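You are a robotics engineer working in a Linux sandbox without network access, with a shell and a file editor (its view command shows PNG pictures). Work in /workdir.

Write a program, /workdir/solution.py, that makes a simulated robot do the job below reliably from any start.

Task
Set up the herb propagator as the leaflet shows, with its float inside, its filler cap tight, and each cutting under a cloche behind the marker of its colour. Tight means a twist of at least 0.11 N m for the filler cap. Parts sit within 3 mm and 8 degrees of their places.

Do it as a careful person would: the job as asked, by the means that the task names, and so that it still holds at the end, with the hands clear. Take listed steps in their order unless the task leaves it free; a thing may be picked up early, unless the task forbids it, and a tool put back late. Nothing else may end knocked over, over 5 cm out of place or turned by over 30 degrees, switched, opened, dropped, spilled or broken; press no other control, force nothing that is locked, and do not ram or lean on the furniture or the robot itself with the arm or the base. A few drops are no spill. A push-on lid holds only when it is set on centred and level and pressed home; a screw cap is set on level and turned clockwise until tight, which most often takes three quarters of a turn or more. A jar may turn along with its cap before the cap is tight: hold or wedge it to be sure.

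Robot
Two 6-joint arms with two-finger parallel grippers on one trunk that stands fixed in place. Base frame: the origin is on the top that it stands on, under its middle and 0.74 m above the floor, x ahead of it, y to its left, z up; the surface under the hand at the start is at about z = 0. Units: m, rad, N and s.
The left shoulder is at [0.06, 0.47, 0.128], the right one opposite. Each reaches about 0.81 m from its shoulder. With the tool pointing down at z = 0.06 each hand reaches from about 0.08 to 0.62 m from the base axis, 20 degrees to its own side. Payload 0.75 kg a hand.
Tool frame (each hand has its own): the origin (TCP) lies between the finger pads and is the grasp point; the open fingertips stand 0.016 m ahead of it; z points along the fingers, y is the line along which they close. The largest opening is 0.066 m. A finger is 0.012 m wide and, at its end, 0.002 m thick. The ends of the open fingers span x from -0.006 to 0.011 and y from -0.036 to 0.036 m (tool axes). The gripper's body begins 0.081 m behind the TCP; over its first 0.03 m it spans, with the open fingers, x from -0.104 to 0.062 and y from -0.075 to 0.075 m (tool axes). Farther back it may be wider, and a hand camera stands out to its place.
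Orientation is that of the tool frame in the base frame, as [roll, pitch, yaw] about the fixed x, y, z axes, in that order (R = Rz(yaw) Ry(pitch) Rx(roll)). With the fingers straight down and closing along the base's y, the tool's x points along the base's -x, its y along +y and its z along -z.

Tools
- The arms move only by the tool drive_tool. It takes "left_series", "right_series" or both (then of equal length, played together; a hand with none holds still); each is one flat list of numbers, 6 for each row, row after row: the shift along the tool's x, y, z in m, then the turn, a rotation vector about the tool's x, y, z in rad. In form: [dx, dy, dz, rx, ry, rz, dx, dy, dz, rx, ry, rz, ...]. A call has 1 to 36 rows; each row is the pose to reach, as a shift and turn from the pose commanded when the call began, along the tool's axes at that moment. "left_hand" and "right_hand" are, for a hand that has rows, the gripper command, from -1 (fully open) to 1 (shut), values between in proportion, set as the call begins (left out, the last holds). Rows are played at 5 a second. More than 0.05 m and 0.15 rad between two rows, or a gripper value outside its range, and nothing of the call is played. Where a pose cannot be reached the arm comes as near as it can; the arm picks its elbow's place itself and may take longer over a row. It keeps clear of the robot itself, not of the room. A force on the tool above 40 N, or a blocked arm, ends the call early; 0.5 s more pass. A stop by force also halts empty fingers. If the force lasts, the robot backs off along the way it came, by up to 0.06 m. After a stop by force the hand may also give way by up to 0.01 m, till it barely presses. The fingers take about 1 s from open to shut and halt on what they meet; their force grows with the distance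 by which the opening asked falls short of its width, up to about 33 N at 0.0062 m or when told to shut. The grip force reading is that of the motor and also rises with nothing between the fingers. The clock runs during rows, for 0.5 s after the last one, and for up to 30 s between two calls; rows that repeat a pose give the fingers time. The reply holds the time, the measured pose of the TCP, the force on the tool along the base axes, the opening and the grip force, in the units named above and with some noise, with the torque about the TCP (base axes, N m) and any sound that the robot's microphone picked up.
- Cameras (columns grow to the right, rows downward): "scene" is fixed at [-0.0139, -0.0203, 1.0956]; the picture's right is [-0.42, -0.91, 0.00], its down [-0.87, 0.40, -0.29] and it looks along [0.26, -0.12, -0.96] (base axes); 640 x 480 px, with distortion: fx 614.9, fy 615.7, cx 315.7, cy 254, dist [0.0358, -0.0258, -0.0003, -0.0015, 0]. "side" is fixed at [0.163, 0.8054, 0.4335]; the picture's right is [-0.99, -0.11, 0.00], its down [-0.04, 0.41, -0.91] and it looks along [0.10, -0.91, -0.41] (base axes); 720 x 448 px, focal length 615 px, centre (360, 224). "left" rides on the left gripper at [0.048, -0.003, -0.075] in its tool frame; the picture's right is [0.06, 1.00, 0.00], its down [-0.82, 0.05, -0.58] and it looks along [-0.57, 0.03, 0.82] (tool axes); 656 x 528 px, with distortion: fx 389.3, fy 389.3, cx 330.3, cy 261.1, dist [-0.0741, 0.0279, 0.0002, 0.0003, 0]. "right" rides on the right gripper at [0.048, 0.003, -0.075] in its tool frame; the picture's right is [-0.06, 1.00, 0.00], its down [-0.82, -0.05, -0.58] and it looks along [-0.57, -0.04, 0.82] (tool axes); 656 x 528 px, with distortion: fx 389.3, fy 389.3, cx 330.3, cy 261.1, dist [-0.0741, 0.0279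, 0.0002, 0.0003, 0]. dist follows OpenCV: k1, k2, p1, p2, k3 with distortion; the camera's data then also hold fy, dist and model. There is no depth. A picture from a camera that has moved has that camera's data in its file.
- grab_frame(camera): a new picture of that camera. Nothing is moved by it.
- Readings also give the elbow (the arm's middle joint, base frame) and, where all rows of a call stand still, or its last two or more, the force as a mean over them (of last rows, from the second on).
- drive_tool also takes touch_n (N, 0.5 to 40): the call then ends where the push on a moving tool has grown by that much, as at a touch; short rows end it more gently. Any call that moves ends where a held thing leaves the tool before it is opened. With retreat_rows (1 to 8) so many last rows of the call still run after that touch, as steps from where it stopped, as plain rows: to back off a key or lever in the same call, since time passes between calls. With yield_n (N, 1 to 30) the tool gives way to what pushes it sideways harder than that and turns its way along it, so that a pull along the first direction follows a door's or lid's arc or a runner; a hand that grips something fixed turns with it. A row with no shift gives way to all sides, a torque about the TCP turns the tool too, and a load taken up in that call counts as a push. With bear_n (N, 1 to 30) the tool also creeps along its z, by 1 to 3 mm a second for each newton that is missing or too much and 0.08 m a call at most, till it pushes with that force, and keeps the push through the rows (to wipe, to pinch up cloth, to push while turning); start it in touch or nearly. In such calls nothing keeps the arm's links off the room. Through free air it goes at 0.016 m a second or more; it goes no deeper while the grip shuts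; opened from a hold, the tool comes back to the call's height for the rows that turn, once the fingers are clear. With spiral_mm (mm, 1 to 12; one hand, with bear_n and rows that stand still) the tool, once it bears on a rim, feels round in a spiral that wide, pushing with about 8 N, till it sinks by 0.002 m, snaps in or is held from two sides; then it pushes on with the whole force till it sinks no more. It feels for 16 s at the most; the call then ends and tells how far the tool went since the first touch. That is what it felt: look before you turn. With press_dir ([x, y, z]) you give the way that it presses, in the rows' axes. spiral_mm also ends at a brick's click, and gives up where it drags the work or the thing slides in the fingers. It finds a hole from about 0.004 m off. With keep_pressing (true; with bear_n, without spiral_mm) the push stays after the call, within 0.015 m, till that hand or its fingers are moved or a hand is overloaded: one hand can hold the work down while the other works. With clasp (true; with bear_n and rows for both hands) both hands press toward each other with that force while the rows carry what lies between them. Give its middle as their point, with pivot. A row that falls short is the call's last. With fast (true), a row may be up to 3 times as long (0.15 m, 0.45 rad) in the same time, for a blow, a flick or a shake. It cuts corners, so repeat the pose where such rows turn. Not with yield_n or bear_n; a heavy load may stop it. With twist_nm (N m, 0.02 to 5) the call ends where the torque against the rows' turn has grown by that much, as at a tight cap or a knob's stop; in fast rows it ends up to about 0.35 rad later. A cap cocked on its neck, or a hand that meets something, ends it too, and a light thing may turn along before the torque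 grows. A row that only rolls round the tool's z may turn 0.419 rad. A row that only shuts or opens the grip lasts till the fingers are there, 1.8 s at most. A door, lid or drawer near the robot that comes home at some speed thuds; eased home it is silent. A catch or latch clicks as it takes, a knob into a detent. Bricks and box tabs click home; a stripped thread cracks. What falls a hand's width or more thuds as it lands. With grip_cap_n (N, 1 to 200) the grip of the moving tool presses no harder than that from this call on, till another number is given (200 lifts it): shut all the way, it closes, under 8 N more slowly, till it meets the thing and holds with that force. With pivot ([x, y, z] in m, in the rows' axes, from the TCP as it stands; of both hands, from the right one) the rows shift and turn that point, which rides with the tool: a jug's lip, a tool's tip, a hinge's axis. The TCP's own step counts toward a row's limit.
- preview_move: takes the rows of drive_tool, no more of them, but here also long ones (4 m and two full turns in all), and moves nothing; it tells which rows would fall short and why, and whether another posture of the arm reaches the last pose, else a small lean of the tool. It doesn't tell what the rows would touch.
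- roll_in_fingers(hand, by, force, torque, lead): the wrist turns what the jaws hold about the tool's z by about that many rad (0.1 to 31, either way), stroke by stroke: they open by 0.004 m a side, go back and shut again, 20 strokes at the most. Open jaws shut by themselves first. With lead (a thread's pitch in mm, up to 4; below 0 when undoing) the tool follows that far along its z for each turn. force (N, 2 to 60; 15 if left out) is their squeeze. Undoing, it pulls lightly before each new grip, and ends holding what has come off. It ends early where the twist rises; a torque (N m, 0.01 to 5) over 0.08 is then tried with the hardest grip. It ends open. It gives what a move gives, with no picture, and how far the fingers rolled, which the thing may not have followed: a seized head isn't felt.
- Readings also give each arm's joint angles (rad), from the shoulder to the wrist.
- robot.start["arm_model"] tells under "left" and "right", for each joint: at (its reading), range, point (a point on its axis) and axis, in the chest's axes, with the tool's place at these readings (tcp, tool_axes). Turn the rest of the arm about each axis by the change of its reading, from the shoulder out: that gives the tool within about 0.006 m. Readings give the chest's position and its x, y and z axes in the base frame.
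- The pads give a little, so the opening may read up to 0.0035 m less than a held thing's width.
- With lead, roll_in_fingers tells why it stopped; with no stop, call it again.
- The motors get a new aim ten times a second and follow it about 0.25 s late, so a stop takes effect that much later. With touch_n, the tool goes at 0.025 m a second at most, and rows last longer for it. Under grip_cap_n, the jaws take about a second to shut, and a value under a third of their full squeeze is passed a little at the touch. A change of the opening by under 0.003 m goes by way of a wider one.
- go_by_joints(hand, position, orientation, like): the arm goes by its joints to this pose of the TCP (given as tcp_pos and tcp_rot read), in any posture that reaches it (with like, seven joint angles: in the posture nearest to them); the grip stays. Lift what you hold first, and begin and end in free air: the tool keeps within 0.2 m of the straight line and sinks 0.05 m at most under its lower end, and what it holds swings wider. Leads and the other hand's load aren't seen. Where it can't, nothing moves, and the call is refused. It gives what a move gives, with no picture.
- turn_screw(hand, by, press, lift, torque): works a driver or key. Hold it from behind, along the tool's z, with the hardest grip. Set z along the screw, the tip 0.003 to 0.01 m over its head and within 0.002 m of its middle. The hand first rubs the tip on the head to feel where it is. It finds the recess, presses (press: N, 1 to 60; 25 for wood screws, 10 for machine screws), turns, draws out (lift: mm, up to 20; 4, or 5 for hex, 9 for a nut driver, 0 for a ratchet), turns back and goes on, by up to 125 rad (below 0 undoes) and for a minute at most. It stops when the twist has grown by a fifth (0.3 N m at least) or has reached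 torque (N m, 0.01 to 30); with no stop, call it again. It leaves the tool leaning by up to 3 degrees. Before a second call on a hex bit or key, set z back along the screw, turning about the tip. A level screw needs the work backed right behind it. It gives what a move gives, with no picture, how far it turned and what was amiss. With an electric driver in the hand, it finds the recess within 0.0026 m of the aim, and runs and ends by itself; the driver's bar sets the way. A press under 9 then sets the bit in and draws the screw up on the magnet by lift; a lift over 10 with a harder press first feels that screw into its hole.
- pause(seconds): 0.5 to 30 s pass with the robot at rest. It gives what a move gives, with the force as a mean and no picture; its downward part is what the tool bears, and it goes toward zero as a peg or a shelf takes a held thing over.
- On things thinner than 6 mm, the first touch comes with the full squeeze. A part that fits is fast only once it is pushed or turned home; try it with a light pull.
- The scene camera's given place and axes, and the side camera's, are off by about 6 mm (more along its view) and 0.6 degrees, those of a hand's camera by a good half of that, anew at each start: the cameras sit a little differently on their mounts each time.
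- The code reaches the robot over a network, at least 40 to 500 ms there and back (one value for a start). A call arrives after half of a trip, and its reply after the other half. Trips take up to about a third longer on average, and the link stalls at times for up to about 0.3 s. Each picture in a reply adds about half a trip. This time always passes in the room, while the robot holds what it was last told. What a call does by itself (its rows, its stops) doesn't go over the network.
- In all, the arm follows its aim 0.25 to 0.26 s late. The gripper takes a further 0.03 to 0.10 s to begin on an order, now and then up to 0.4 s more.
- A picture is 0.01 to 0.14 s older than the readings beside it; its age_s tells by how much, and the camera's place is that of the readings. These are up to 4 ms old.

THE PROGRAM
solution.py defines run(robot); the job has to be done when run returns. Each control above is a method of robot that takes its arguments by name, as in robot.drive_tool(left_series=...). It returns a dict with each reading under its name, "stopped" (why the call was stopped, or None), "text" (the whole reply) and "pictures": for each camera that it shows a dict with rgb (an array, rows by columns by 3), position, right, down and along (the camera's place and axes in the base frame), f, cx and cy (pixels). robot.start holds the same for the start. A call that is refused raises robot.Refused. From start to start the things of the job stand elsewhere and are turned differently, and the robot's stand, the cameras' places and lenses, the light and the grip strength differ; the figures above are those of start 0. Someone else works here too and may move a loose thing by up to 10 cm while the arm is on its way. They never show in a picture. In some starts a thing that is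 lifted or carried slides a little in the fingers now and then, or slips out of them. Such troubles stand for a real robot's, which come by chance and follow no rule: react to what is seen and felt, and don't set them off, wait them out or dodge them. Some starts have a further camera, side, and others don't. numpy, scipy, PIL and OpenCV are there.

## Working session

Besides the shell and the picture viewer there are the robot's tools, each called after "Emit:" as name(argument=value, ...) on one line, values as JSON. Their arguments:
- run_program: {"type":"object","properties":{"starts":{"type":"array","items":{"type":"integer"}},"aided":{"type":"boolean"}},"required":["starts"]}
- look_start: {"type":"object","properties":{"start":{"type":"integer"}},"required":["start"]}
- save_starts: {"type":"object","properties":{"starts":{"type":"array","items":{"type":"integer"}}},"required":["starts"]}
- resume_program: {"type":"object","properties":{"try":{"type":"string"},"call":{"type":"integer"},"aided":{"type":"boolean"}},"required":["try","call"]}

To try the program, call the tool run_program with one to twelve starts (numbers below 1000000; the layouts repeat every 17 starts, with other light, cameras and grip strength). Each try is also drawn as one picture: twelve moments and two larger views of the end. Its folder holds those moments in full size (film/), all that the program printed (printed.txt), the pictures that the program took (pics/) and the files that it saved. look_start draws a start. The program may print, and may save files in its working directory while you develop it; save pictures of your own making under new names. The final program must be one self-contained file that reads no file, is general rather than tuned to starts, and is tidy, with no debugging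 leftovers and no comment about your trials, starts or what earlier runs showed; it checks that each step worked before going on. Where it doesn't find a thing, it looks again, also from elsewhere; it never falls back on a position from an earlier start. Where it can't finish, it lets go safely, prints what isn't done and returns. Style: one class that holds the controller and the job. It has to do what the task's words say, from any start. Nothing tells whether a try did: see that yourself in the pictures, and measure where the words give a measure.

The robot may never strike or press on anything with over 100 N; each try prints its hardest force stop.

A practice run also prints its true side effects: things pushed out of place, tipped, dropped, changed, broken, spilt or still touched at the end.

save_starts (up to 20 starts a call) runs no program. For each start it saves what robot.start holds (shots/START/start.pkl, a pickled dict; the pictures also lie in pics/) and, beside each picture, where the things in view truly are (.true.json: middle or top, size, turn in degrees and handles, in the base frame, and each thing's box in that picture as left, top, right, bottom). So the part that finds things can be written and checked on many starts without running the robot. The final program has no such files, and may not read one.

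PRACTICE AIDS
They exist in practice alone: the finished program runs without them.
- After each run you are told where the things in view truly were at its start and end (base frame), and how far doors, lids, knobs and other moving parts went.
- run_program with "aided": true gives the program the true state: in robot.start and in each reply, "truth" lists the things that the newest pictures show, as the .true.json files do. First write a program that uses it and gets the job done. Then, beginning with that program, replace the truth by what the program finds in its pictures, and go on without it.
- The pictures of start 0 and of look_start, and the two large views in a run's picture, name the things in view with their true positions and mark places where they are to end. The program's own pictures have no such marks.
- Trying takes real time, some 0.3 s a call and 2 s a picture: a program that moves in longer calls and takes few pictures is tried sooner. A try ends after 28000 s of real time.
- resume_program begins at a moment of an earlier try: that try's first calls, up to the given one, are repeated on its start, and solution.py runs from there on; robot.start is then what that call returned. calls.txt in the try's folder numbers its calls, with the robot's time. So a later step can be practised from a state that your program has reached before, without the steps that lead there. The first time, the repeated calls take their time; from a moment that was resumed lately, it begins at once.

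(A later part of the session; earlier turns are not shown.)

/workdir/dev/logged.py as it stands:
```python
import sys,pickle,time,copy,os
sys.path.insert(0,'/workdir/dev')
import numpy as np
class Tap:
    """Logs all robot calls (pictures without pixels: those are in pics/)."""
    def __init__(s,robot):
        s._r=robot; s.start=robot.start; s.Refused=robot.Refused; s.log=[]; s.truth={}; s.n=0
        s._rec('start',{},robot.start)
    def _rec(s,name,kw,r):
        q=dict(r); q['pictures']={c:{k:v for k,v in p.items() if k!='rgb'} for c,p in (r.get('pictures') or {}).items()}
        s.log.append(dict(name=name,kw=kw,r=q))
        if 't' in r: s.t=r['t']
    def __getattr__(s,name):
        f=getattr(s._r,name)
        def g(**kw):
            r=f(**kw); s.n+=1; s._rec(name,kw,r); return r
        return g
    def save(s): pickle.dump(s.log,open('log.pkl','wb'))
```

```bash
cd /workdir && cat src/e_filter.py src/f_motion.py
```

```text
class Gardener:
    """The controller and the job. A step that fails raises RuntimeError and is tried anew."""

    def __init__(self, robot):
        self.robot = robot
        self.nodes, self.covariance = [], np.zeros((0, 0))
        self.arms = [self.add_arm("left", 1), self.add_arm("right", -1)]
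        self.scene = self.add_node(Record(name="scene"), view_of(robot.start["pictures"]["scene"]).pose, None,
                                   [0.006, 0.006, 0.012, 0.01, 0.01, 0.01])
        self.things = [self.add_node(thing, np.eye(4), None, np.zeros(6)) for thing in make_kit()]
        for thing in self.things:
            thing.found = thing.confirmed = thing.installed = False
            thing.placings = 0
        self.trough, self.deck, self.cap = (self.all_of(kind)[0] for kind in ("trough", "deck", "cap"))
        self.fixtures = [(shape, np.eye(4)) for shape in FIXTURES]
        self.boards = np.zeros((0, 3))
        self.vantages, self.failed_grasps = [], []
        self.prepared = self.cap_tight = self.checked = False

    def all_of(self, kind):
        return [thing for thing in self.things if thing.kind == kind]

    # ------------------------------------------------------------ the filter

    def add_node(self, node, pose, holder, spreads):
        """Enters something whose pose, relative to its holder, the filter is to keep."""
        node.pose, node.holder, node.slopes = pose, holder, np.eye(6)
        node.slot = slice(6 * len(self.nodes), 6 * len(self.nodes) + 6)
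        self.nodes.append(node)
        self.covariance = block_diag(self.covariance, np.diag(np.square(spreads)))
        return node

    def add_arm(self, name, side):
        base = self.add_node(Record(), np.eye(4), None, [0.002] * 3 + [0.004] * 3)
        arm = Record(name=name, side=side, offsets=np.zeros(6), load=None, gauged=False, engaged=False)
        self.add_node(arm, None, base, [0.008, 0.008, 0.008, 0.035, 0.035, 0.035])
        self.read_arm(arm, self.robot.start)
        mount = invert(arm.pose) @ view_of(self.robot.start["pictures"][name]).pose
        arm.camera = self.add_node(Record(name=name, given=mount), mount, arm, [0.0035] * 3 + [0.006] * 3)
        arm.home = inverse(side, shift(0.3, 0.55 * side, 0.25) @ turn("y", np.pi))
        return arm

    def read_arm(self, arm, reply):
        tool = shift(*reply[f"{arm.name}_tcp_pos"])
        tool[:3, :3] = Rotation.from_euler("xyz", reply[f"{arm.name}_tcp_rot"]).as_matrix()
        arm.opening, arm.force = reply[f"{arm.name}_width"], np.array(reply[f"{arm.name}_force"])
        self.set_joints(arm, inverse(arm.side, tool))

    @staticmethod
    def set_joints(arm, joints):
        arm.joints, true = joints, joints + arm.offsets
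        arm.pose = forward(arm.side, true)
        arm.slopes = np.transpose([between(arm.pose, forward(arm.side, true + 1e-5 * e)) for e in np.eye(6)]) / 1e-5

    def locate(self, node):
        """A node's pose in the room, and how it changes with the filter's state."""
        if node is None:
            return np.eye(4), np.zeros((6, len(self.covariance)))
        pose, slopes = self.locate(node.holder)
        slopes = adjoint(invert(node.pose)) @ slopes
        slopes[:, node.slot] += node.slopes
        return pose @ node.pose, slopes

    def where(self, node):
        return np.eye(4) if node is None else self.where(node.holder) @ node.pose

    def middle(self, thing):
        return carry(self.where(thing), thing.shape.middle)

    def relative(self, origin, node):
        (first, first_slopes), (second, second_slopes) = self.locate(origin), self.locate(node)
        pose = invert(first) @ second
        return pose, second_slopes - adjoint(invert(pose)) @ first_slopes

    def learn(self, slopes, information, evidence, noise):
        """The Kalman update for a measurement in information form that has further noise on top."""
        discount = np.linalg.inv(np.eye(6) + information @ (noise + slopes @ self.covariance @ slopes.T))
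        gain = self.covariance @ slopes.T @ discount
        change = gain @ evidence
        self.covariance -= gain @ information @ slopes @ self.covariance
        self.covariance = (self.covariance + self.covariance.T) / 2
        for node in self.nodes:
            if hasattr(node, "offsets"):
                node.offsets = node.offsets + change[node.slot]
                self.set_joints(node, node.joints)
            else:
                node.pose = node.pose @ from_twist(change[node.slot])

    def loosen(self, thing, shifts, turns):
        self.covariance[thing.slot, thing.slot] += looseness(thing, self.where(thing), shifts, turns)

    def hand_over(self, thing, holder):
        """From now on the thing moves with this holder."""
        passage = np.eye(len(self.covariance))
        thing.pose, passage[thing.slot] = self.relative(holder, thing)
        thing.holder = holder
        self.covariance = passage @ self.covariance @ passage.T

    def assume(self, thing, holder, pose, shifts, turns):
        thing.holder, thing.pose = holder, pose
        self.covariance[thing.slot] = self.covariance[:, thing.slot] = 0
        self.loosen(thing, shifts, turns)

    # ------------------------------------------------------------ seeing

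    def bodies(self, origin=None, without=()):
        """The shapes of all that is known to be in the room, with their poses as seen from a node."""
        found = [(thing.shape, self.where(thing)) for thing in self.things
                 if thing.found and not any(thing is other for other in without)] + self.fixtures
        for arm in self.arms:
            if not any(arm is other for other in without):
                elbow, wrist, tool = arm.holder.pose @ arm_frames(arm.side, arm.joints + arm.offsets)
                found += [(LINK, elbow), (LINK, wrist), (HAND, tool), (fingers(round(arm.opening * 1e4)), tool)]
        inward = invert(self.where(origin))
        return [(shape, inward @ pose) for shape, pose in found]

    def take_picture(self, camera):
        view = view_of(self.robot.grab_frame(camera=camera.name)["pictures"][camera.name])
        view.camera, view.crisp, view.seen = camera, 1 if camera.holder else 0.45, []
        view.shows = lambda thing: any(thing is other for other in view.seen)
        if camera.holder:
            self.set_joints(camera.holder, inverse(camera.holder.side, view.pose @ invert(camera.given)))
        return view

    def look(self, camera, subject=None):
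        """Takes a picture, measures the things in it and searches it for the missing ones."""
        view = self.take_picture(camera)
        if camera.holder:
            self.covariance[camera.holder.slot, camera.holder.slot] += np.diag(JOINT_DRIFT ** 2)
            self.gauge_fingers(view, camera.holder)
        for thing in self.things:
            wanted = not thing.installed or thing is self.deck or thing is subject
            if thing.found and wanted and (thing.confirmed or len(thing.rests) == 1):
                self.track(view, thing)
        for thing in self.things:
            if thing.found and not thing.confirmed and len(thing.rests) > 1 and camera.holder:
                self.confirm(view, thing)
        for thing in self.things:
            if not thing.found:
                self.adopt(view, thing, recognise(view, self.where(camera), thing, self.bodies(camera)))
        return view

    def gauge_fingers(self, view, arm):
        """Learns from the open fingers where the camera sits on the hand, while that is still unknown."""
        expected, slopes = self.relative(arm.camera, arm)
        spread = slopes @ self.covariance @ slopes.T
        if spread[1, 1] > MM ** 2:
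            fit = fit_outline(view, fingers(round(arm.opening * 1e4)), expected, spread, [])
            if fit and fit.share > 0.8:
                self.learn(slopes, fit.information, fit.evidence, fit_noise(view, fit, 0.3 * MM))

    def measure(self, view, thing, extra=0.0, guess=None):
        """Fits a thing's outline where the filter, with this much extra covariance, allows it to be."""
        expected, slopes = self.relative(view.camera, thing)
        spread = slopes @ self.covariance @ slopes.T + extra + 1e-10 * np.eye(6)
        middle = carry(expected, thing.shape.middle)
        if angle_between(middle, Z) > np.arctan(0.5 * norm(view.size) / view.f) + thing.shape.radius / norm(middle):
            return None
        fit = fit_outline(view, thing.shape, expected, spread, self.bodies(view.camera, [thing]), guess)
        if fit is None or fit.edges.exposed < 0.12:
            return None
        fit.slopes, fit.good = slopes, fit.share > min(thing.crisp, view.crisp) and fit.surprise < 25
        fit.plain = fit.edges.exposed > 0.55 and middle[2] < 0.5
        return fit

    def track(self, view, thing, guess=None):
        """Updates a known thing from the picture; doubts it if it should show plainly and doesn't."""
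        if not thing.installed and len(thing.rests) > 1:
            self.loosen(thing, 0.3 * MM, 0.003)
        first = fit = self.measure(view, thing, guess=guess)
        if fit and thing is self.trough and thing.well_votes < WELL_VOTES:
            first = fit = self.find_well(view, fit)
        if fit and not fit.good and fit.edges.exposed > 0.3:
            upright = np.array([0, 0, 1]) if thing is self.trough else np.full(3, 0.5)
            nudge = 8 * MM * (1 - upright), min(0.3, 0.012 / thing.shape.radius) * upright
            fit = self.measure(view, thing, looseness(thing, self.where(thing), *nudge))
            if fit and fit.good:
                self.loosen(thing, *nudge)
        if fit and fit.good:
            self.learn(fit.slopes, fit.information, fit.evidence, fit_noise(view, fit, thing.flaw))
            view.seen.append(thing)
            thing.confirmed |= fit.plain and len(thing.rests) == 1
        elif first and first.plain and thing.holder is None:
            thing.confirmed, thing.found = False, thing.confirmed or len(thing.rests) > 1

    def find_well(self, view, fit):
        """Turns the trough's model half round if the pictures show the well at its other end."""
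        trough, turned = self.trough, fit.pose @ turn("z", np.pi)
        rival = snap_outline(view, trough.shape, turned, turned, 1e6 * np.eye(6), self.bodies(view.camera, [trough]), 3)
        for sign, one in ((1, fit), (-1, rival or fit)):
            trough.well_votes += sign * np.sum(one.matched[one.edges.points[:, 2] < 0.03] - 0.35)
        if trough.well_votes >= 0:
            return fit
        trough.well_votes *= -1
        self.assume(trough, None, trough.pose @ turn("z", np.pi), [0.02, 0.02, 0.0003], [0.001, 0.001, 0.1])
        return self.measure(view, trough, guess=turned)

    def confirm(self, view, thing):
        """Searches afresh where a doubtful thing is thought to be; two finds that agree confirm it."""
        eye, others = self.where(view.camera), self.bodies(view.camera, [thing])
        expected = invert(eye) @ self.where(thing)
        middle = carry(expected, thing.shape.middle)
        if not 0.05 < middle[2] < 0.5 or visible_edges(view, thing.shape, expected, others).exposed < 0.55:
            return
        find = recognise(view, eye, thing, others, [spots_of(middle)])
        if find:
            sight = carry(find.fitted, thing.shape.middle)
            alike = abs(find.fitted[:3, 0] @ expected[:3, 0]) > 0.95 or thing.round
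            if alike and norm(np.cross(middle, unit(sight))) < 0.02 and find.fitted[:3, 2] @ expected[:3, 2] > 0.95:
                self.track(view, thing)
                thing.confirmed = view.shows(thing)
        if not thing.confirmed:
            self.adopt(view, thing, find)

    def adopt(self, view, thing, find):
        thing.found, thing.confirmed, thing.well_votes = find is not None, False, 0
        if find:
            wobble = find.rest.wobble
            self.assume(thing, None, find.pose, [0.03, 0.03, min(0.005, 0.3 * wobble)], [wobble, wobble, 0.2])
            self.track(view, thing, find.fitted)

    # ------------------------------------------------------------ moving

    def call(self, control, **arguments):
        reply = getattr(self.robot, control)(**arguments)
        for arm in self.arms:
            self.read_arm(arm, reply)
        return reply

    @staticmethod
    def joints_for(arm, tool):
        return inverse(arm.side, invert(arm.holder.pose) @ tool) - arm.offsets

    def command_anew(self, arm, joints):
        """Sends the arm to an absolute pose, from which later rows can be counted."""
        tool = forward(arm.side, joints)
        self.call("go_by_joints", hand=arm.name, position=tool[:3, 3].tolist(),
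                  orientation=Rotation.from_matrix(tool[:3, :3]).as_euler("xyz").tolist(),
                  like=np.insert(joints, 2, 0).tolist())
        arm.command = joints

    def drive(self, arm, commands, opening=None, **options):
        """Plays a path through joint commands."""
        rows = []
        for first, last in zip([arm.command, *commands], commands):
            tools = [forward(arm.side, joints) for joints in np.linspace(first, last, 9)]
            pace = max(max(norm(step[:3]) / 0.04, norm(step[3:]) / 0.13) for step in map(between, tools, tools[1:]))
            rows += list(np.linspace(first, last, int(8 * pace) + 2)[1:])
        if opening is not None:
            options[f"{arm.name}_hand"] = float(np.clip(1 - 2 * opening / FULL_OPENING, -1, 1))
        for start in range(0, len(rows), 36):
            origin, batch = forward(arm.side, arm.command), rows[start:start + 36]
            series = np.ravel([between(origin, forward(arm.side, row)) for row in batch]).tolist()
            reply = self.call("drive_tool", **{f"{arm.name}_series": series}, **options)
            arm.command = arm.joints if reply["stopped"] else batch[-1]
            if reply["stopped"]:
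                raise RuntimeError(f"the {arm.name} arm was stopped: {reply['stopped']}")

    def set_fingers(self, arm, opening, **options):
        self.drive(arm, [arm.command], opening, **options)

    def step(self, arm, tool):
        """A short straight move that leads each joint by its sag and its friction."""
        wanted = self.joints_for(arm, tool)
        if joint_room(wanted) < -0.03:
            raise RuntimeError(f"the {arm.name} arm is at the end of its reach")
        sag, friction = joint_loads(wanted)
        change, strain = wanted - arm.joints, arm.command + joint_loads(arm.joints)[0] - arm.joints
        lead = np.sign(change) * np.clip(np.sign(change) * strain, 0.8 * friction, 1.5 * friction + 0.003)
        command = np.where(np.abs(change) > 0.0005, wanted + lead - sag, arm.command)
        start = self.where(arm)
        way = between(start, tool)
        between_ends = np.linspace(0, 1, int(norm(way[:3]) / 0.015) + 2)[1:]
        self.drive(arm, [self.joints_for(arm, start @ from_twist(way * part_)) + command - wanted
                         for part_ in between_ends])

    def settle(self, arm, tool, tolerance=0.6 * MM):
        """Corrects the hand's pose. Its height, in which the joints stick most, matters least."""
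        point = arm.load.pose[:3, 3] if arm.load else FINGERTIP * MM * Z
        for _ in range(5):
            miss = (carry(self.where(arm), point) - carry(tool, point)) * (1, 1, 0.25)
            if np.hypot(norm(miss), 0.05 * norm(between(self.where(arm), tool)[3:])) < tolerance:
                return
            self.step(arm, tool)

    def obstacles(self, arm, without=()):
        return np.vstack([carry(pose, shape.skin) for shape, pose in self.bodies(None, [arm, arm.load, *without])])

    @staticmethod
    def clearance(arm, joints, opening, obstacles, load=None):
        """How near the hand, the forearm and a load come to the table or the obstacles."""
        _, wrist, tool = arm.holder.pose @ arm_frames(arm.side, joints + arm.offsets)
        near = obstacles[(np.abs(obstacles - wrist[:3, 3]) < (0.4 if load else 0.3)).all(1)]
        points = carry(invert(tool), near)
        close = points[(np.abs(points - (-0.02, 0, -0.1)) < (0.12, 0.11, 0.16)).all(1)]
        folded = np.c_[close[:, 0], np.abs(close[:, 1]) - opening / 2, close[:, 2]]
        gaps = [distance_to(FINGER, folded), distance_to(HAND_BODY, close) - 3 * MM,
                distance_to(LINK.solids, carry(invert(wrist), near)) - 8 * MM,
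                carry(tool, HAND_CORNERS)[:, 2].min() - 11 * MM]
        if load:
            gaps.append(distance_to([load.box], carry(invert(load.pose), points)))
        return min(gaps)

    def travel(self, arm, end, opening=None):
        """Swings the arm to a posture, over all that is in the way."""
        start, obstacles = arm.joints, self.obstacles(arm)
        widest = max(arm.opening, opening or 0)
        ends = [(forward(arm.side, joints)[:3, 3], self.clearance(arm, joints, widest, obstacles, arm.load))
                for joints in (start, end)]

        def margin(joints):
            at = forward(arm.side, joints)[:3, 3]
            needed = min(0.025, *[gap - 2 * MM + 0.25 * norm(at - point) for point, gap in ends])
            return self.clearance(arm, joints, widest, obstacles, arm.load) - needed

        routes = []
        for rise in (0, 0.1, 0.2, 0.35, 0.55):
            lift = rise * np.array([0, -1, 0, 0, 0, 0])
            route = [start, start + lift, end + lift, end] if rise else [start, end]
            worst = min(margin(joints) for first, last in zip(route, route[1:])
                        for joints in np.linspace(first, last, int(np.abs(last - first) @ JOINT_LEVERS / 0.025) + 2))
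            routes.append((worst, route))
            if worst >= 0:
                break
        worst, route = max(routes, key=lambda entry: entry[0])
        if worst < -0.015:
            raise RuntimeError(f"the {arm.name} arm finds no clear way")
        sag, friction = joint_loads(end)
        heading = np.where(end != route[-2], end - route[-2], end - start)
        command = end - sag + np.clip(3 * heading, -0.8 * friction, 0.8 * friction)
        self.drive(arm, [joints - joint_loads(joints)[0] for joints in route[1:-1]] + [command] * 2, opening)

    def park(self, *arms):
        for arm in arms:
            if np.abs(arm.joints - arm.home)[:3].max() > 0.1:
                self.travel(arm, arm.home)

    def other(self, arm):
        return self.arms[arm is self.arms[0]]

    def inspect(self, point, distance, arms, thing=None, slant=20 * DEG):
        """Looks at a point with a hand camera, from a side that hasn't been tried lately."""
        choices = []
        for arm, yaw, lean in itertools.product(arms, np.arange(0, 360, 20) * DEG, np.arange(-60, 46, 15) * DEG):
            tool = turn("z", yaw) @ turn("y", np.pi + lean)
            sight = tool[:3, :3] @ SIGHT_LINE
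            eye = point - distance * sight
            tool[:3, 3] = eye - tool[:3, :3] @ arm.camera.pose[:3, 3]
            joints = self.joints_for(arm, tool)
            if joint_room(joints) > 0.1:
                stale = sum(np.exp(-(norm(tool[:3, 3] - old[:3, 3]) / distance) ** 2 * 4
                                   - norm(between(tool, old)[3:]) ** 2) for old in self.vantages[-4:])
                effort = 0.25 * np.abs(joints - arm.joints).max() + 0.3 * abs(lean)
                choices.append([2 * stale + effort + 1.5 * abs(angle_between(sight, -Z) - slant), arm, tool, joints])
        obstacles, best = {arm.name: self.obstacles(arm) for arm in arms}, [np.inf]
        for cost, arm, tool, joints in sorted(choices, key=lambda choice: choice[0]):
            if cost < best[0] and self.clearance(arm, joints, FULL_OPENING, obstacles[arm.name]) > 0.025:
                cost += 3 * self.hidden_share(thing, tool @ arm.camera.pose, arm) if thing else 0
                best = min(best, [cost, arm, tool, joints], key=lambda choice: choice[0])
        if best[0] == np.inf:
            return Record(shows=lambda _: False)
        _, arm, tool, joints = best
        self.vantages.append(tool)
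        self.travel(arm, joints, FULL_OPENING)
        return self.look(arm.camera, thing)

    def hidden_share(self, thing, camera, arm):
        points = carry(invert(camera) @ self.where(thing), thing.shape.skin[::len(thing.shape.skin) // 60])
        depth = cast([(shape, invert(camera) @ pose) for shape, pose in self.bodies(None, [thing, arm])],
                     spots_of(points))[0]
        return np.mean(depth < points[:, 2] - 2 * MM)
```

```bash
cd /workdir && cat src/g_plan.py src/h_job.py
```

```text
    # ------------------------------------------------------------ planning

    def seats(self, thing):
        """What a part is to sit on, and its poses there, each with a cost."""
        if thing.kind == "float":
            return self.trough, [(shift(*np.r_[WELL, 5.5] * MM), 0)]
        if thing.kind == "deck":
            return self.trough, [(shift(z=DECK_TOP), 0)]
        if thing.kind == "cap":
            return self.deck, [(shift(*np.r_[NECK, height] * MM), 0) for height in (CAP_LOOSE, CAP_TIGHT)]
        if thing.kind == "marker":
            seat = shift(STATIONS[thing.colour] * MM, MARKER_ROW * MM)
            return self.deck, [(seat, 0), (seat @ turn("z", np.pi), 1.5)]
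        taken = [other.pose[0, 3] for other in self.all_of(thing.kind) if other.installed and other is not thing]
        free = [x * MM for colour, x in STATIONS.items()
                if thing.colour in (None, colour) and all(abs(x * MM - other) > 0.03 for other in taken)]
        depth = {"pot": 36.3, "cutting": 14, "cloche": 0}[thing.kind]
        return self.deck, [(shift(x, POT_ROW * MM, -depth * MM), 0) for x in free]

    def stances(self, thing, pose, rise):
        """The cheapest stance for each arm and kind of hold in which a thing at a pose is held and lifted."""
        built = [other for other in self.things if other.installed and other is not thing]
        loose = self.obstacles(self.arms[0], [thing, *built, *self.arms])
        firm = np.vstack([carry(pose, thing.shape.skin)] + [carry(self.where(one), one.shape.skin) for one in built])
        local, obstacles = carry(invert(pose), firm), []
        for grip_ in thing.grips:
            away = norm(local - np.array(grip_.at) * MM, axis=1)
            touchable = (away < grip_.width / 2 + 0.012) | ((away < 0.06) & (local[:, 2] < grip_.floor * MM))
            obstacles.append(np.vstack([loose, firm[~touchable]]))
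        floor, options = carry(pose, thing.shape.skin)[:, 2].min(), []
        for hold, arm in itertools.product(holds_of(thing, pose), self.arms):
            tool = pose @ hold.pose
            postures = [self.joints_for(arm, tool)]
            if joint_room(postures[0]) < 0.06 or carry(tool, FINGER[0].hull)[:, 2].min() < floor:
                continue
            postures += [self.joints_for(arm, tool @ shift(z=-LOOK_BACK)), self.joints_for(arm, shift(z=rise) @ tool)]
            room = min(map(joint_room, postures))
            if room >= 0.06:
                cost = (hold.grip.cost / 2 + 0.8 * angle_between(tool[:3, 2], -Z) ** 2 + ramp(room, 0.35, 0.06)
                        + 0.03 * abs(postures[0][5]) + 1.5 * sum(kinship(tool, old) for old in self.failed_grasps))
                options.append(Record(cost=cost, arm=arm, hold=hold, pose=pose, postures=postures))
        best = {}
        for option in sorted(options, key=cost_of):
            key = option.arm.name, *option.hold.key
            if key in best and best[key].cost <= option.cost:
                continue
            gap = min(self.clearance(option.arm, joints, option.hold.grip.width + FINGER_PLAY, obstacles[key[1]])
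                      for joints in option.postures[:2])
            option.cost += 2.5 * ramp(gap, 0.02, MM) ** 2
            if gap > MM:
                best[key] = min(option, best.get(key, option), key=cost_of)
        return best

    @staticmethod
    def carries(thing, picks, places, support=None, extra=0.0):
        """The ways to take a thing in one of some stances and to put it down in one of the others."""
        for key in picks.keys() & places.keys():
            pick, place = picks[key], places[key]
            yield Record(cost=pick.cost + place.cost + extra, thing=thing, arm=pick.arm, hold=pick.hold,
                         support=support, goal=place.pose @ turn("z", place.hold.bearing - pick.hold.bearing))

    def free_spots(self, thing):
        """Open places on the bare table, the handiest first."""
        others = self.obstacles(self.arms[0], [thing, *self.arms])
        spots = np.array(list(itertools.product(np.arange(0.08, 0.58, 0.02), np.arange(-0.56, 0.57, 0.02))))
        room = cKDTree(others[others[:, 2] < 0.15, :2]).query(spots)[0]
        usable = (room > thing.shape.radius + 0.02) & (cKDTree(self.boards[:, :2]).query(spots)[0] > 0.055)
        reach = norm(np.abs(spots) - shoulder(1)[:2], axis=1)
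        merit = 6 * np.minimum(room, 0.13) - 2 * np.abs(reach - 0.35) - 0.5 * norm(spots - self.middle(thing)[:2], axis=1)
        while usable.any():
            spot = spots[np.argmax(np.where(usable, merit, -np.inf))]
            usable &= norm(spots - spot, axis=1) > 0.12
            yield spot

    def plan(self, things):
        """The best next carry for one of the things: into its seat or, failing that, to where it can be regripped."""
        plans, known, ends = [], {}, []
        for thing in things:
            support, seats = self.seats(thing)
            if thing.name not in known:
                known[thing.name] = [(self.stances(thing, self.where(support) @ seat, thing.entry + HOVER), cost)
                                     for seat, cost in seats[:1 if thing.round else 2]]
            picks = self.stances(thing, self.where(thing), self.lift_of(thing))
            ends.append((thing, picks))
            for places, cost in known[thing.name]:
                plans += self.carries(thing, picks, places, support, cost)
        for thing, picks in ends:
            for spot in itertools.islice(self.free_spots(thing), 8):
                if min(map(cost_of, plans), default=np.inf) < min(map(cost_of, picks.values()), default=np.inf) + 4:
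                    break
                for rest in (rest for rest in thing.rests if rest.steady):
                    for yaw in rest.yaws[::2]:
                        pose = shift(*spot, -rest.height) @ turn("z", yaw * DEG) @ rest.pose
                        midway = self.stances(thing, pose, 0.03)
                        onward = [carry_.cost for places, cost in known[thing.name]
                                  for carry_ in self.carries(thing, midway, places, extra=cost)]
                        if onward:
                            plans += self.carries(thing, picks, midway, extra=min(onward) + 1.5)
        if not plans:
            raise RuntimeError(f"no hand can bring the {things[0].name} to its place")
        return min(plans, key=cost_of)

    @staticmethod
    def lift_of(thing):
        return max(0.03, thing.entry + 0.01 if thing.holder else 0)


    # ------------------------------------------------------------ handling

    def advance(self, arm, goal):
        """Feels its way to a pose in short steps; gives the distance that is left where it is held up."""
        way = goal[:3, 3] - self.where(arm)[:3, 3]
        left, way, stalls = norm(way), unit(way), 0
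        while left > 0.7 * MM and stalls < 2:
            stride = min(left, 4.5 * MM)
            self.step(arm, shift(*way * (stride - left)) @ goal)
            gain = left - way @ (goal[:3, 3] - self.where(arm)[:3, 3])
            left, stalls = left - gain, stalls + 1 if gain < 0.3 * stride else 0
            if arm.force[2] > FIRM_TOUCH:
                break
        return left

    def close_in(self, arm, thing, hold):
        """Brings the open fingers round a thing, checking on the way that it is still there."""
        self.park(self.other(arm))
        planned = self.middle(thing)
        self.travel(arm, self.joints_for(arm, self.where(thing) @ hold.pose @ shift(z=-LOOK_BACK)),
                    hold.grip.width + FINGER_PLAY)
        for _ in range(2):
            self.look(arm.camera, thing)
            if not thing.confirmed or norm(self.middle(thing) - planned) > 8 * MM:
                raise RuntimeError(f"the {thing.name} isn't where it was")
            arm.engaged = True
            self.settle(arm, self.where(thing) @ hold.pose @ shift(z=-0.024), MM)
        if self.advance(arm, self.where(thing) @ hold.pose) > 3 * MM:
            self.give_up_grasp(arm, thing, "met something on their way to")

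    def give_up_grasp(self, arm, thing, mishap):
        thing.confirmed = False
        self.failed_grasps.append(self.where(arm))
        raise RuntimeError(f"the fingers {mishap} the {thing.name}")

    def fetch(self, plan):
        arm, thing, grip_ = plan.arm, plan.thing, plan.hold.grip
        self.close_in(arm, thing, plan.hold)
        self.set_fingers(arm, 0, grip_cap_n=SQUEEZE.get(thing.kind, 18))
        arm.grasp = arm.opening
        if not -4 * MM < arm.grasp - grip_.width < 3 * MM:
            self.set_fingers(arm, grip_.width + FINGER_PLAY)
            self.give_up_grasp(arm, thing, f"closed to {arm.grasp / MM:.1f} mm on")
        lift, thing.taken_from = self.lift_of(thing), self.where(thing)
        held = invert(self.where(arm)) @ self.where(thing)
        pinch = carry(held, plan.hold.pose[:3, 3] + plan.hold.pose[:3, 2] * (FINGERTIP - grip_.bite) * MM)
        squared = from_twist(np.r_[pinch * (1, 0, 1), np.cross(held[:3, :3] @ plan.hold.pose[:3, 1], Y)])
        self.assume(thing, arm, squared @ shift(*-pinch) @ held, MM, 0.025)
        arm.load = thing
        self.step(arm, shift(z=lift) @ self.where(arm))
        self.check_load(arm)

    def check_load(self, arm):
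        """Makes sure that the load is still in the fingers and measures how it sits there."""
        if arm.opening < 0.6 * arm.grasp:
            raise RuntimeError(f"the {arm.load.name} slipped out of the fingers")
        self.look(arm.camera, arm.load)

    def deliver(self, arm, support, goal):
        """Lowers the load to a pose, which goes with its support's, and lets go of it."""
        thing, seat = arm.load, invert(self.where(support)) @ goal

        def above(height):
            return shift(z=height) @ self.where(support) @ seat @ invert(thing.pose)

        self.travel(arm, self.joints_for(arm, above(thing.entry + HOVER)))
        for _ in range(3):
            for _ in range(2):
                self.check_load(arm)
                self.settle(arm, above(thing.entry + 5 * MM), 0.8 * MM)
            if thing.kind == "cloche" and self.advance(arm, above(3 * MM)) < 2 * MM:
                self.check_load(arm)
                self.settle(arm, above(2 * MM), 0.5 * MM)
            if self.advance(arm, above(-1.5 * MM)) < 5 * MM or not support:
                break
            self.step(arm, above(thing.entry + HOVER))
            self.loosen(thing, 2 * MM, 0.05)
        else:
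            raise RuntimeError(f"the {thing.name} doesn't go into its place")
        self.hand_over(thing, support)
        self.loosen(thing, 1.5 * MM, min(0.05, 2 * MM / thing.shape.radius))
        self.let_go(arm)

    def let_go(self, arm):
        arm.load = None
        self.set_fingers(arm, arm.opening + FINGER_PLAY)
        self.back_off(arm)

    def back_off(self, arm):
        """Draws the hand straight back. What it has touched may have shifted the deck within its play."""
        arm.engaged = False
        self.loosen(self.deck, [0.4 * MM, 0.4 * MM, 0], [0, 0, 0.004])
        for distance in (LOOK_BACK, LOOK_BACK / 2):
            tool = self.where(arm) @ shift(z=-distance)
            if joint_room(self.joints_for(arm, tool)) > 0:
                self.step(arm, tool)
                break

    def misfit(self, thing):
        """How far a part is from its seat, as a share of what is allowed."""
        support, seats = self.seats(thing)
        pose, shares = self.relative(support, thing)[0], []
        for seat, _ in seats:
            off = carry(pose, thing.shape.middle) - carry(seat, thing.shape.middle)
            off[2] -= np.clip(off[2], -2.5 * MM, MM)
            turned = angle_between(pose[:3, 2], Z) if thing.round else norm(between(seat, pose)[3:])
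            shares.append(max(norm(off) / (3 * MM), turned / (8 * DEG)))
        return min(shares)

    def verify(self, thing, arm, allowed=1.0):
        """Measures a part in its seat, from further sides while there is doubt."""
        thing.installed = False
        sightings = self.look(arm.camera, thing).shows(thing)
        for _ in range(3):
            if sightings >= 2 and not allowed - 0.3 < self.misfit(thing) < allowed + 1:
                break
            view = self.inspect(self.middle(thing), 0.13 + thing.shape.radius, [arm], thing, 35 * DEG)
            sightings += view.shows(thing)
        if not sightings:
            self.lose(thing)
            raise RuntimeError(f"the {thing.name} doesn't show in its place")
        if self.misfit(thing) > allowed:
            raise RuntimeError(f"the {thing.name} doesn't sit right")
        thing.installed = True

    def lose(self, thing):
        self.hand_over(thing, None)
        thing.found = thing.confirmed = thing.installed = False

    def clear_hands(self):
        """After a mishap: puts back what is still held and draws the hands away."""
        for arm in self.arms:
            if arm.load and arm.opening < 0.6 * arm.grasp:
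                self.lose(arm.load)
                arm.load = None
            if arm.load:
                self.deliver(arm, None, arm.load.taken_from)
            elif arm.engaged:
                self.back_off(arm)

    # ------------------------------------------------------------ the job

    def nearest_arm(self, point):
        arm = min(self.arms, key=lambda arm: norm(point - shoulder(arm.side)))
        self.park(self.other(arm))
        return arm

    def survey(self, needed):
        """Looks about until the needed things, and all that are in doubt, have been seen twice alike."""
        places, tries = [None, *SEARCH_SPOTS, None], []
        while True:
            doubtful = [thing for thing in self.things if thing.found and not thing.confirmed
                        and thing.kind != "leaflet" and tries.count(id(thing)) < 4]
            if doubtful:
                thing = min(doubtful, key=lambda thing: (thing is not self.trough, -self.middle(thing)[1]))
                tries.append(id(thing))
                point = self.middle(thing)
                self.inspect(point, 0.2 + thing.shape.radius, [self.nearest_arm(point)], thing)
            elif all(thing.found for thing in needed) or not places:
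                return
            elif (place := places.pop(0)) is None:
                self.park(*self.arms)
                self.look(self.scene)
            else:
                self.inspect(np.r_[place, 0.02], 0.34, [self.nearest_arm(np.r_[place, 0])])

    def study(self, arm, thing, count):
        """Looks at a large part from several sides, which pins down both the part and the arm's errors."""
        self.park(self.other(arm))
        for number in range(count):
            self.inspect(self.middle(thing), 0.26, [arm], thing, (15 + number % 2 * 15) * DEG)
        arm.gauged = True

    def note_board(self, board):
        """Finds a board from the parts that stand as they were packed, and enters its holders as obstacles."""
        packed, seen = np.transpose([(complex(x, y) * MM, complex(*self.where(thing)[:2, 3]))
                                     for kind, x, y in board.packed for thing in self.all_of(kind)])
        guesses = []
        for i, j in itertools.combinations(range(len(seen)), 2):
            yaw = np.angle(seen[j] - seen[i]) - np.angle(packed[j] - packed[i])
            origins = seen - packed * np.exp(1j * yaw)
            votes = ramp(np.abs(origins - origins[i]), 0.025, 0).sum()
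            guesses.append((votes, shift(origins[i].real, origins[i].imag) @ turn("z", yaw)))
        pose = max(guesses, key=first_of)[1]
        self.fixtures.append((board.holders, pose))
        self.boards = np.vstack([self.boards, carry(pose, board.ground.skin)])
        return pose

    def prepare(self):
        self.survey(self.things)
        for thing in (self.trough, self.deck):
            if not thing.found:
                raise RuntimeError(f"the {thing.name} isn't to be seen")
        arm = self.nearest_arm(self.middle(self.deck))
        self.study(arm, self.deck, 3)
        self.study(arm, self.trough, 2)
        if not self.trough.confirmed or self.trough.well_votes < WELL_VOTES / 2:
            raise RuntimeError("the trough's well doesn't show")
        tray, _ = map(self.note_board, BOARDS)
        for marker in self.all_of("marker"):
            if marker.pose[:3, 1] @ tray[:3, 1] < -0.5:
                self.assume(marker, None, marker.pose @ turn("z", np.pi), 2 * MM, 0.03)
        self.prepared = self.trough.installed = True

    def install(self, waiting):
        """Carries one of the waiting parts to its place, or to where it can be gripped better."""
        self.survey(waiting)
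        if not any(thing.found for thing in waiting):
            raise RuntimeError(f"the {waiting[0].name} isn't to be seen")
        plan = self.plan([thing for thing in waiting if thing.found])
        arm, thing = plan.arm, plan.thing
        if not arm.gauged:
            self.study(arm, self.deck, 4)
        self.fetch(plan)
        self.deliver(arm, plan.support, plan.goal)
        if not plan.support:
            thing.confirmed = False
            return
        thing.placings += 1
        self.verify(thing, arm, min(1.0, 0.5 + 0.1 * thing.placings) if thing.kind == "cloche" else 1.0)
        if thing is self.deck:
            self.hand_over(self.deck, None)
            self.hand_over(self.trough, self.deck)

    def tighten(self):
        """Screws the cap down till the twist rises, centring the hand anew after each few strokes."""
        cap = self.cap
        stances = [stance for stance in self.stances(cap, self.where(cap), 0).values() if stance.hold.key[1] == 0]
        if not stances:
            raise RuntimeError("no hand can turn the cap")
        stance = min(stances, key=cost_of)
        arm = stance.arm
        if not arm.gauged:
            self.study(arm, self.deck, 4)
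        self.close_in(arm, cap, stance.hold)
        for torque in CAP_TORQUES:
            reply = self.call("roll_in_fingers", hand=arm.name, by=4.6, force=15, torque=torque, lead=CAP_LEAD)
            self.command_anew(arm, arm.joints - joint_loads(arm.joints)[0])
            sunk = reply["fingers rolled"] / (2 * np.pi) * CAP_LEAD * MM
            cap.pose[2, 3] = max(cap.pose[2, 3] - sunk, CAP_TIGHT * MM)
            if reply["stopped"]:
                break
            tool = self.where(cap) @ stance.hold.pose
            self.settle(arm, tool @ turn("z", between(tool, self.where(arm))[5]), MM)
        self.back_off(arm)
        self.loosen(cap, [0.5 * MM, 0.5 * MM, 3 * MM], 0.03)
        self.verify(cap, arm)
        if "twist" not in str(reply["stopped"]) or cap.pose[2, 3] > (CAP_LOOSE + CAP_TIGHT) / 2 * MM:
            raise RuntimeError("the cap isn't tight yet")
        self.cap_tight = True

    def check_over(self):
        """Measures once more the parts that later work could have disturbed."""
        for thing in self.all_of("cloche") + self.all_of("marker"):
            arm = self.nearest_arm(self.middle(self.deck))
            self.loosen(thing, [MM, MM, 0.3 * MM], 0.01)
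            view = self.inspect(self.middle(thing), 0.13 + thing.shape.radius, [arm], thing, 30 * DEG)
            if not view.shows(thing) or self.misfit(thing) > 0.8:
                self.verify(thing, arm, 0.9 if thing.kind == "cloche" else 1.0)
        self.checked = True

    def undone(self):
        """What is still to do, in the leaflet's order, as pairs of a description and a step."""
        steps = [] if self.prepared else [("find the parts", self.prepare)]
        for kind in ORDER:
            waiting = [thing for thing in self.all_of(kind) if not thing.installed]
            steps += [(f"put the {thing.name} in", functools.partial(self.install, waiting)) for thing in waiting]
            if kind == "cap" and not self.cap_tight:
                steps.append(("tighten the cap", self.tighten))
        return steps if self.checked else steps + [("check it all over", self.check_over)]

    def stand_down(self, arm):
        """Sets down what the hand still holds on whatever is under it, and takes the hand away."""
        with contextlib.suppress(RuntimeError, self.robot.Refused):
            if arm.load:
                self.advance(arm, shift(z=-self.where(arm)[2, 3]) @ self.where(arm))
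        with contextlib.suppress(RuntimeError, self.robot.Refused):
            if arm.engaged:
                self.let_go(arm)
            self.park(arm)

    def work(self):
        for arm in self.arms:
            self.command_anew(arm, arm.home)
        attempts = collections.Counter()
        while (steps := self.undone()) and attempts[len(steps)] < ATTEMPTS:
            attempts[len(steps)] += 1
            try:
                self.clear_hands()
                steps[0][1]()
            except (RuntimeError, self.robot.Refused) as trouble:
                print(f"Setback: {trouble}.")
        for arm in self.arms:
            self.stand_down(arm)
        print(f"Not done: {', '.join(text for text, _ in steps)}." if steps else "The propagator is set up.")


def run(robot):
    Gardener(robot).work()
```

```bash
cd /workdir && cat dev/trial.py dev/ed.py dev/tr.sh; cat solution.py; ls dev runs
```

```text
"""Dev harness: traces the program into trace.txt, snapshots its state for resume_program."""
import sys,pickle,time,os,traceback
sys.path.insert(0,'/workdir/dev')
from tools import *
from logged import Tap
def f3(v,k=1000,n=1): return '['+' '.join(f'{x*k:.{n}f}' for x in np.ravel(v))+']'
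class Traced(Gardener):
    out=None; truth=None; stop_after=None; fits=None
    def say(s,*a):
        r=s.robot
        print(f'{r.n:4d} {getattr(r,"t",0):6.1f}',*a,file=Traced.out,flush=True)
    def snapshot(s,tag):
        if isinstance(s.robot,Tap):
            d={k:v for k,v in s.__dict__.items() if k not in('robot','fits')}
            os.makedirs('state',exist_ok=True); pickle.dump(d,open(f'state/{s.robot.n}.pkl','wb'))
        s.say('== SNAP',tag,f'cpu {time.process_time():.0f}')
    def call(s,control,**kw):
        r=super().call(control,**kw); s.last=r
        snd=[l for l in r['text'].split('\n') if 'sound' in l.lower() or 'heard' in l.lower()]
        if r['stopped'] or snd or control not in('drive_tool','go_by_joints'): s.say('  !',control,r['stopped'],snd,r.get('fingers rolled',''))
        return r
    def measure(s,view,thing,*a,**k):
        f=super().measure(view,thing,*a,**k)
        if f: view.__dict__.setdefault('fits',[]).append((thing,f))
        return f
    def look(s,camera,subject=None):
        before=None if subject is None else s.where(subject)
        v=super().look(camera,subject); s.views=getattr(s,'views',0)+1
        if Traced.fits is not None: Traced.fits.append((s.robot.n,v,subject)); v.picture=overlay(s,v,1)
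        tr=s.robot.log[-1]['r'].get('truth'); E=errors(s,tr['things'] if isinstance(tr,dict) else tr) if tr else {}
        txt=''
        for t,f in getattr(v,'fits',[]):
            if t is subject or t is s.deck or t is s.trough or (f.plain and not f.good):
                txt+=f' {t.name}:{f.share:.2f}/s{f.surprise:.0f}/e{f.edges.exposed:.2f}{"" if f.good else "X"}'
        if subject is not None:
            i=[t is subject for t in s.things].index(True); d=s.where(subject)@invert(before)
            txt+=' chg'+f3(carry(d,s.middle(subject))-s.middle(subject))+f' tilt{np.degrees(angle_between(s.where(subject)[:3,2],Z)):.1f}'
            if i in E: txt+=' ERR'+f3(E[i][0])+f'{E[i][1]:.0f}'
        s.say(f'  look#{s.views}',camera.name,txt); return v
    def step(s,arm,tool,*a,**k):
        try: return super().step(arm,tool,*a,**k)
        finally:
            W=s.where(arm); s.say('    step',arm.name[0],'z%.1f'%(W[2,3]*1e3),'miss',f3(W[:3,3]-tool[:3,3]),'%.1f'%np.degrees(norm(between(W,tool)[3:])),'F',f3(s.last[arm.name+'_force'],1),'w%.1f'%(arm.opening*1e3),'g%.0f'%s.last[arm.name+'_grasp_force'])
    def advance(s,arm,goal,*a,**k):
        r=super().advance(arm,goal,*a,**k); s.say('   advance left %.1f'%(r*1e3)); return r
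    def travel(s,arm,*a,**k):
        r=super().travel(arm,*a,**k); s.say('   travel',arm.name[0],f3(s.where(arm)[:3,3],1000,0),'w%.1f'%(arm.opening*1e3)); return r
    def set_fingers(s,arm,opening,**k):
        r=super().set_fingers(arm,opening,**k); s.say('   fingers %.1f -> %.1f'%(opening*1e3,arm.opening*1e3),'g%.0f'%s.last[arm.name+'_grasp_force']); return r
    def plan(s,things):
        p=super().plan(things); s.say(' PLAN',p.thing.name,p.arm.name,p.hold.key,'%.1f'%p.cost,'seat' if p.support else 'TABLE',f3(s.middle(p.thing),1000,0)); return p
    def survey(s,needed):
        r=super().survey(needed); M=[t.name for t in s.things if not t.found],[t.name for t in s.things[1:] if t.found and not t.confirmed]
        if any(M): s.say(' SURVEY missing, doubt',*M)
    def verify(s,thing,*a):
        try: return super().verify(thing,*a)
        finally:
            sup=s.seats(thing)[0]; P=s.relative(sup,thing)[0]
            s.say(' VERIFY',thing.name,thing.installed,f3(P[:3,3]),'rot',f3(between(np.eye(4),P)[3:],57.3))
    def clear_hands(s):
        s.snapshot(s.undone()[0][0]); prog.print=lambda *a:(s.say(' TROUBLE',*a),isinstance(s.robot,Tap) and print(s.robot.n,*a)); return super().clear_hands()
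    def undone(s):
        U=super().undone()
        return [] if Traced.stop_after and U and Traced.stop_after in U[0][0] else U
def go_on(g):
    real=g.command_anew; n=[0]
    def skip(*a):
        n[0]+=1
        if n[0]==2: del g.command_anew
    g.command_anew=skip; g.work()
def grade(T):
    """Worst offsets from the truth list."""
    by=lambda n:[x for x in T if NAMES.get(x['name'])==n]; out=[]
    if not by('deck') or not by('trough'): return 'no deck in view'
    def rel(x,ref):
        d=(np.array(x['centre'])-ref['centre'])*1e3; return turn('z',-ref['yaw']*DEG)[:3,:3]@d
    D,TR=by('deck')[0],by('trough')[0]
    want=[('deck',TR,(0,0,41)),('float',TR,(37.5,-30,15)),('cap',D,(-37.5,-34,13))]
    for c,x in STATIONS.items(): want+=[('pot',D,(x,19,-16)),(c+' cutting',D,(x,19,19)),('cloche',D,(x,19,39)),(c+' marker',D,(x,-40,22))]
    for n,ref,p in want:
        e,tilt=min([(norm(rel(x,ref)-p),x['tilt']) for x in by(n)],default=(999,0))
        if e>2 or tilt>5: out.append(f'{n} {e:.1f}/{tilt}')
    return ', '.join(out) or 'all within 2 mm'
def trial(robot,state=None,todo=None,stop_after=None):
    robot=Tap(robot); Traced.out=open('trace.txt','w'); Traced.stop_after=stop_after
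    os.system('cp /workdir/dev/prog.py prog_used.py')
    try:
        if state:
            g=Traced.__new__(Traced); g.__dict__.update(pickle.load(open(state,'rb'))); g.robot=robot; open('resumed','w').write(state); (todo or go_on)(g)
        else:
            g=Traced(robot); g.work()
        if 'truth' in robot.start: print('GRADE',grade(robot.grab_frame(camera='scene')['truth']))
        print('time %.0f calls %d cpu %.0f'%(robot.t,robot.n,time.process_time()))
    finally: robot.save()
class Rerun:
    """Gives the logged replies again, whatever is asked."""
    class Refused(Exception): pass
    def __init__(s,run,until=None):
        s.L=load_log(run); s.start=with_rgb(s.L[0]['r']) if os.path.exists(f'/workdir/runs/{run}/pics/000_scene.png') else None; s.n=0; s.log=s.L[:1]; s.until=until
    def __getattr__(s,name):
        if name=='t': raise AttributeError
        def g(**kw):
            if s.n==s.until or s.n+1>=len(s.L): raise KeyboardInterrupt
            s.n+=1; e=s.L[s.n]; s.log.append(e)
            if e['name']!=name: print('diverged at',s.n); raise KeyboardInterrupt
            if 't' in e['r']: s.t=e['r']['t']
            return with_rgb(e['r'])
        return g
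def rerun(run,snap,until,todo=go_on):
    """Replays a try offline from a snapshot; gives the controller at call `until`."""
    if snap is None: snap=max(int(f[:-4]) for f in os.listdir(f'/workdir/runs/{run}/state') if int(f[:-4])<until)
    r=Rerun(run,until); r.n=snap; Traced.out=open('/workdir/tmp/trace.txt','w'); Traced.fits=[]
    g=Traced.__new__(Traced); g.__dict__.update(pickle.load(open(f'/workdir/runs/{run}/state/{snap}.pkl','rb'))); g.robot=r
    try: todo(g)
    except KeyboardInterrupt: pass
    return g
def sub(path,*pairs):
    path='/workdir/src/'+path if '/' not in path else path
    s=open(path).read()
    for a,b in zip(pairs[::2],pairs[1::2]):
        assert s.count(a)==1,(s.count(a),a)
        s=s.replace(a,b)
    open(path,'w').write(s)
#!/bin/bash
# tr.sh run from to
awk -v a=$2 -v b=$3 '$1>=a && $1<=b' /workdir/runs/$1/trace.txt | sed -E 's/^ *([0-9]+) +[0-9.]+ +/\1 /' | cut -c1-${4:-140}
import sys; sys.path.insert(0,'/workdir/dev')
from trial import *
def run(robot):
    trial(robot)
dev:
__pycache__
base0.py
ed.py
geo.py
kin.py
logged.py
m1.py
m10.py
m2.py
m3.py
m4.py
m5.py
m6.py
m7.py
m8.py
m9.py
mont.py
pic.py
prog.py
rp.py
servo.py
sol_trial.py
t_cal.py
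t_detect.py
t_fit.py
t_ov.py
t_plan.py
t_rails.py
t_rec.py
t_rim.py
t_rim2.py
t_scene.py
t_servo.py
t_servo2.py
t_servo3.py
t_servo4.py
t_servo5.py
t_survey.py
tools.py
tr.sh
trial.py
util.py

runs:
002_start1
003_start0
004_start0
004_start6
005_start0
006_start0
006_start5
006_start9
007_start0
009_start0
010_start1
010_start10
010_start11
010_start12
010_start13
010_start15
010_start16
010_start2
010_start3
010_start5
010_start7
010_start8
011_start1
012_start1
013_start1
014_start1
015_start1
016_start1
016_start4
016_start9
017_start1
018_start0
018_start10
018_start11
018_start16
018_start2
018_start3
018_start7
018_start8
```

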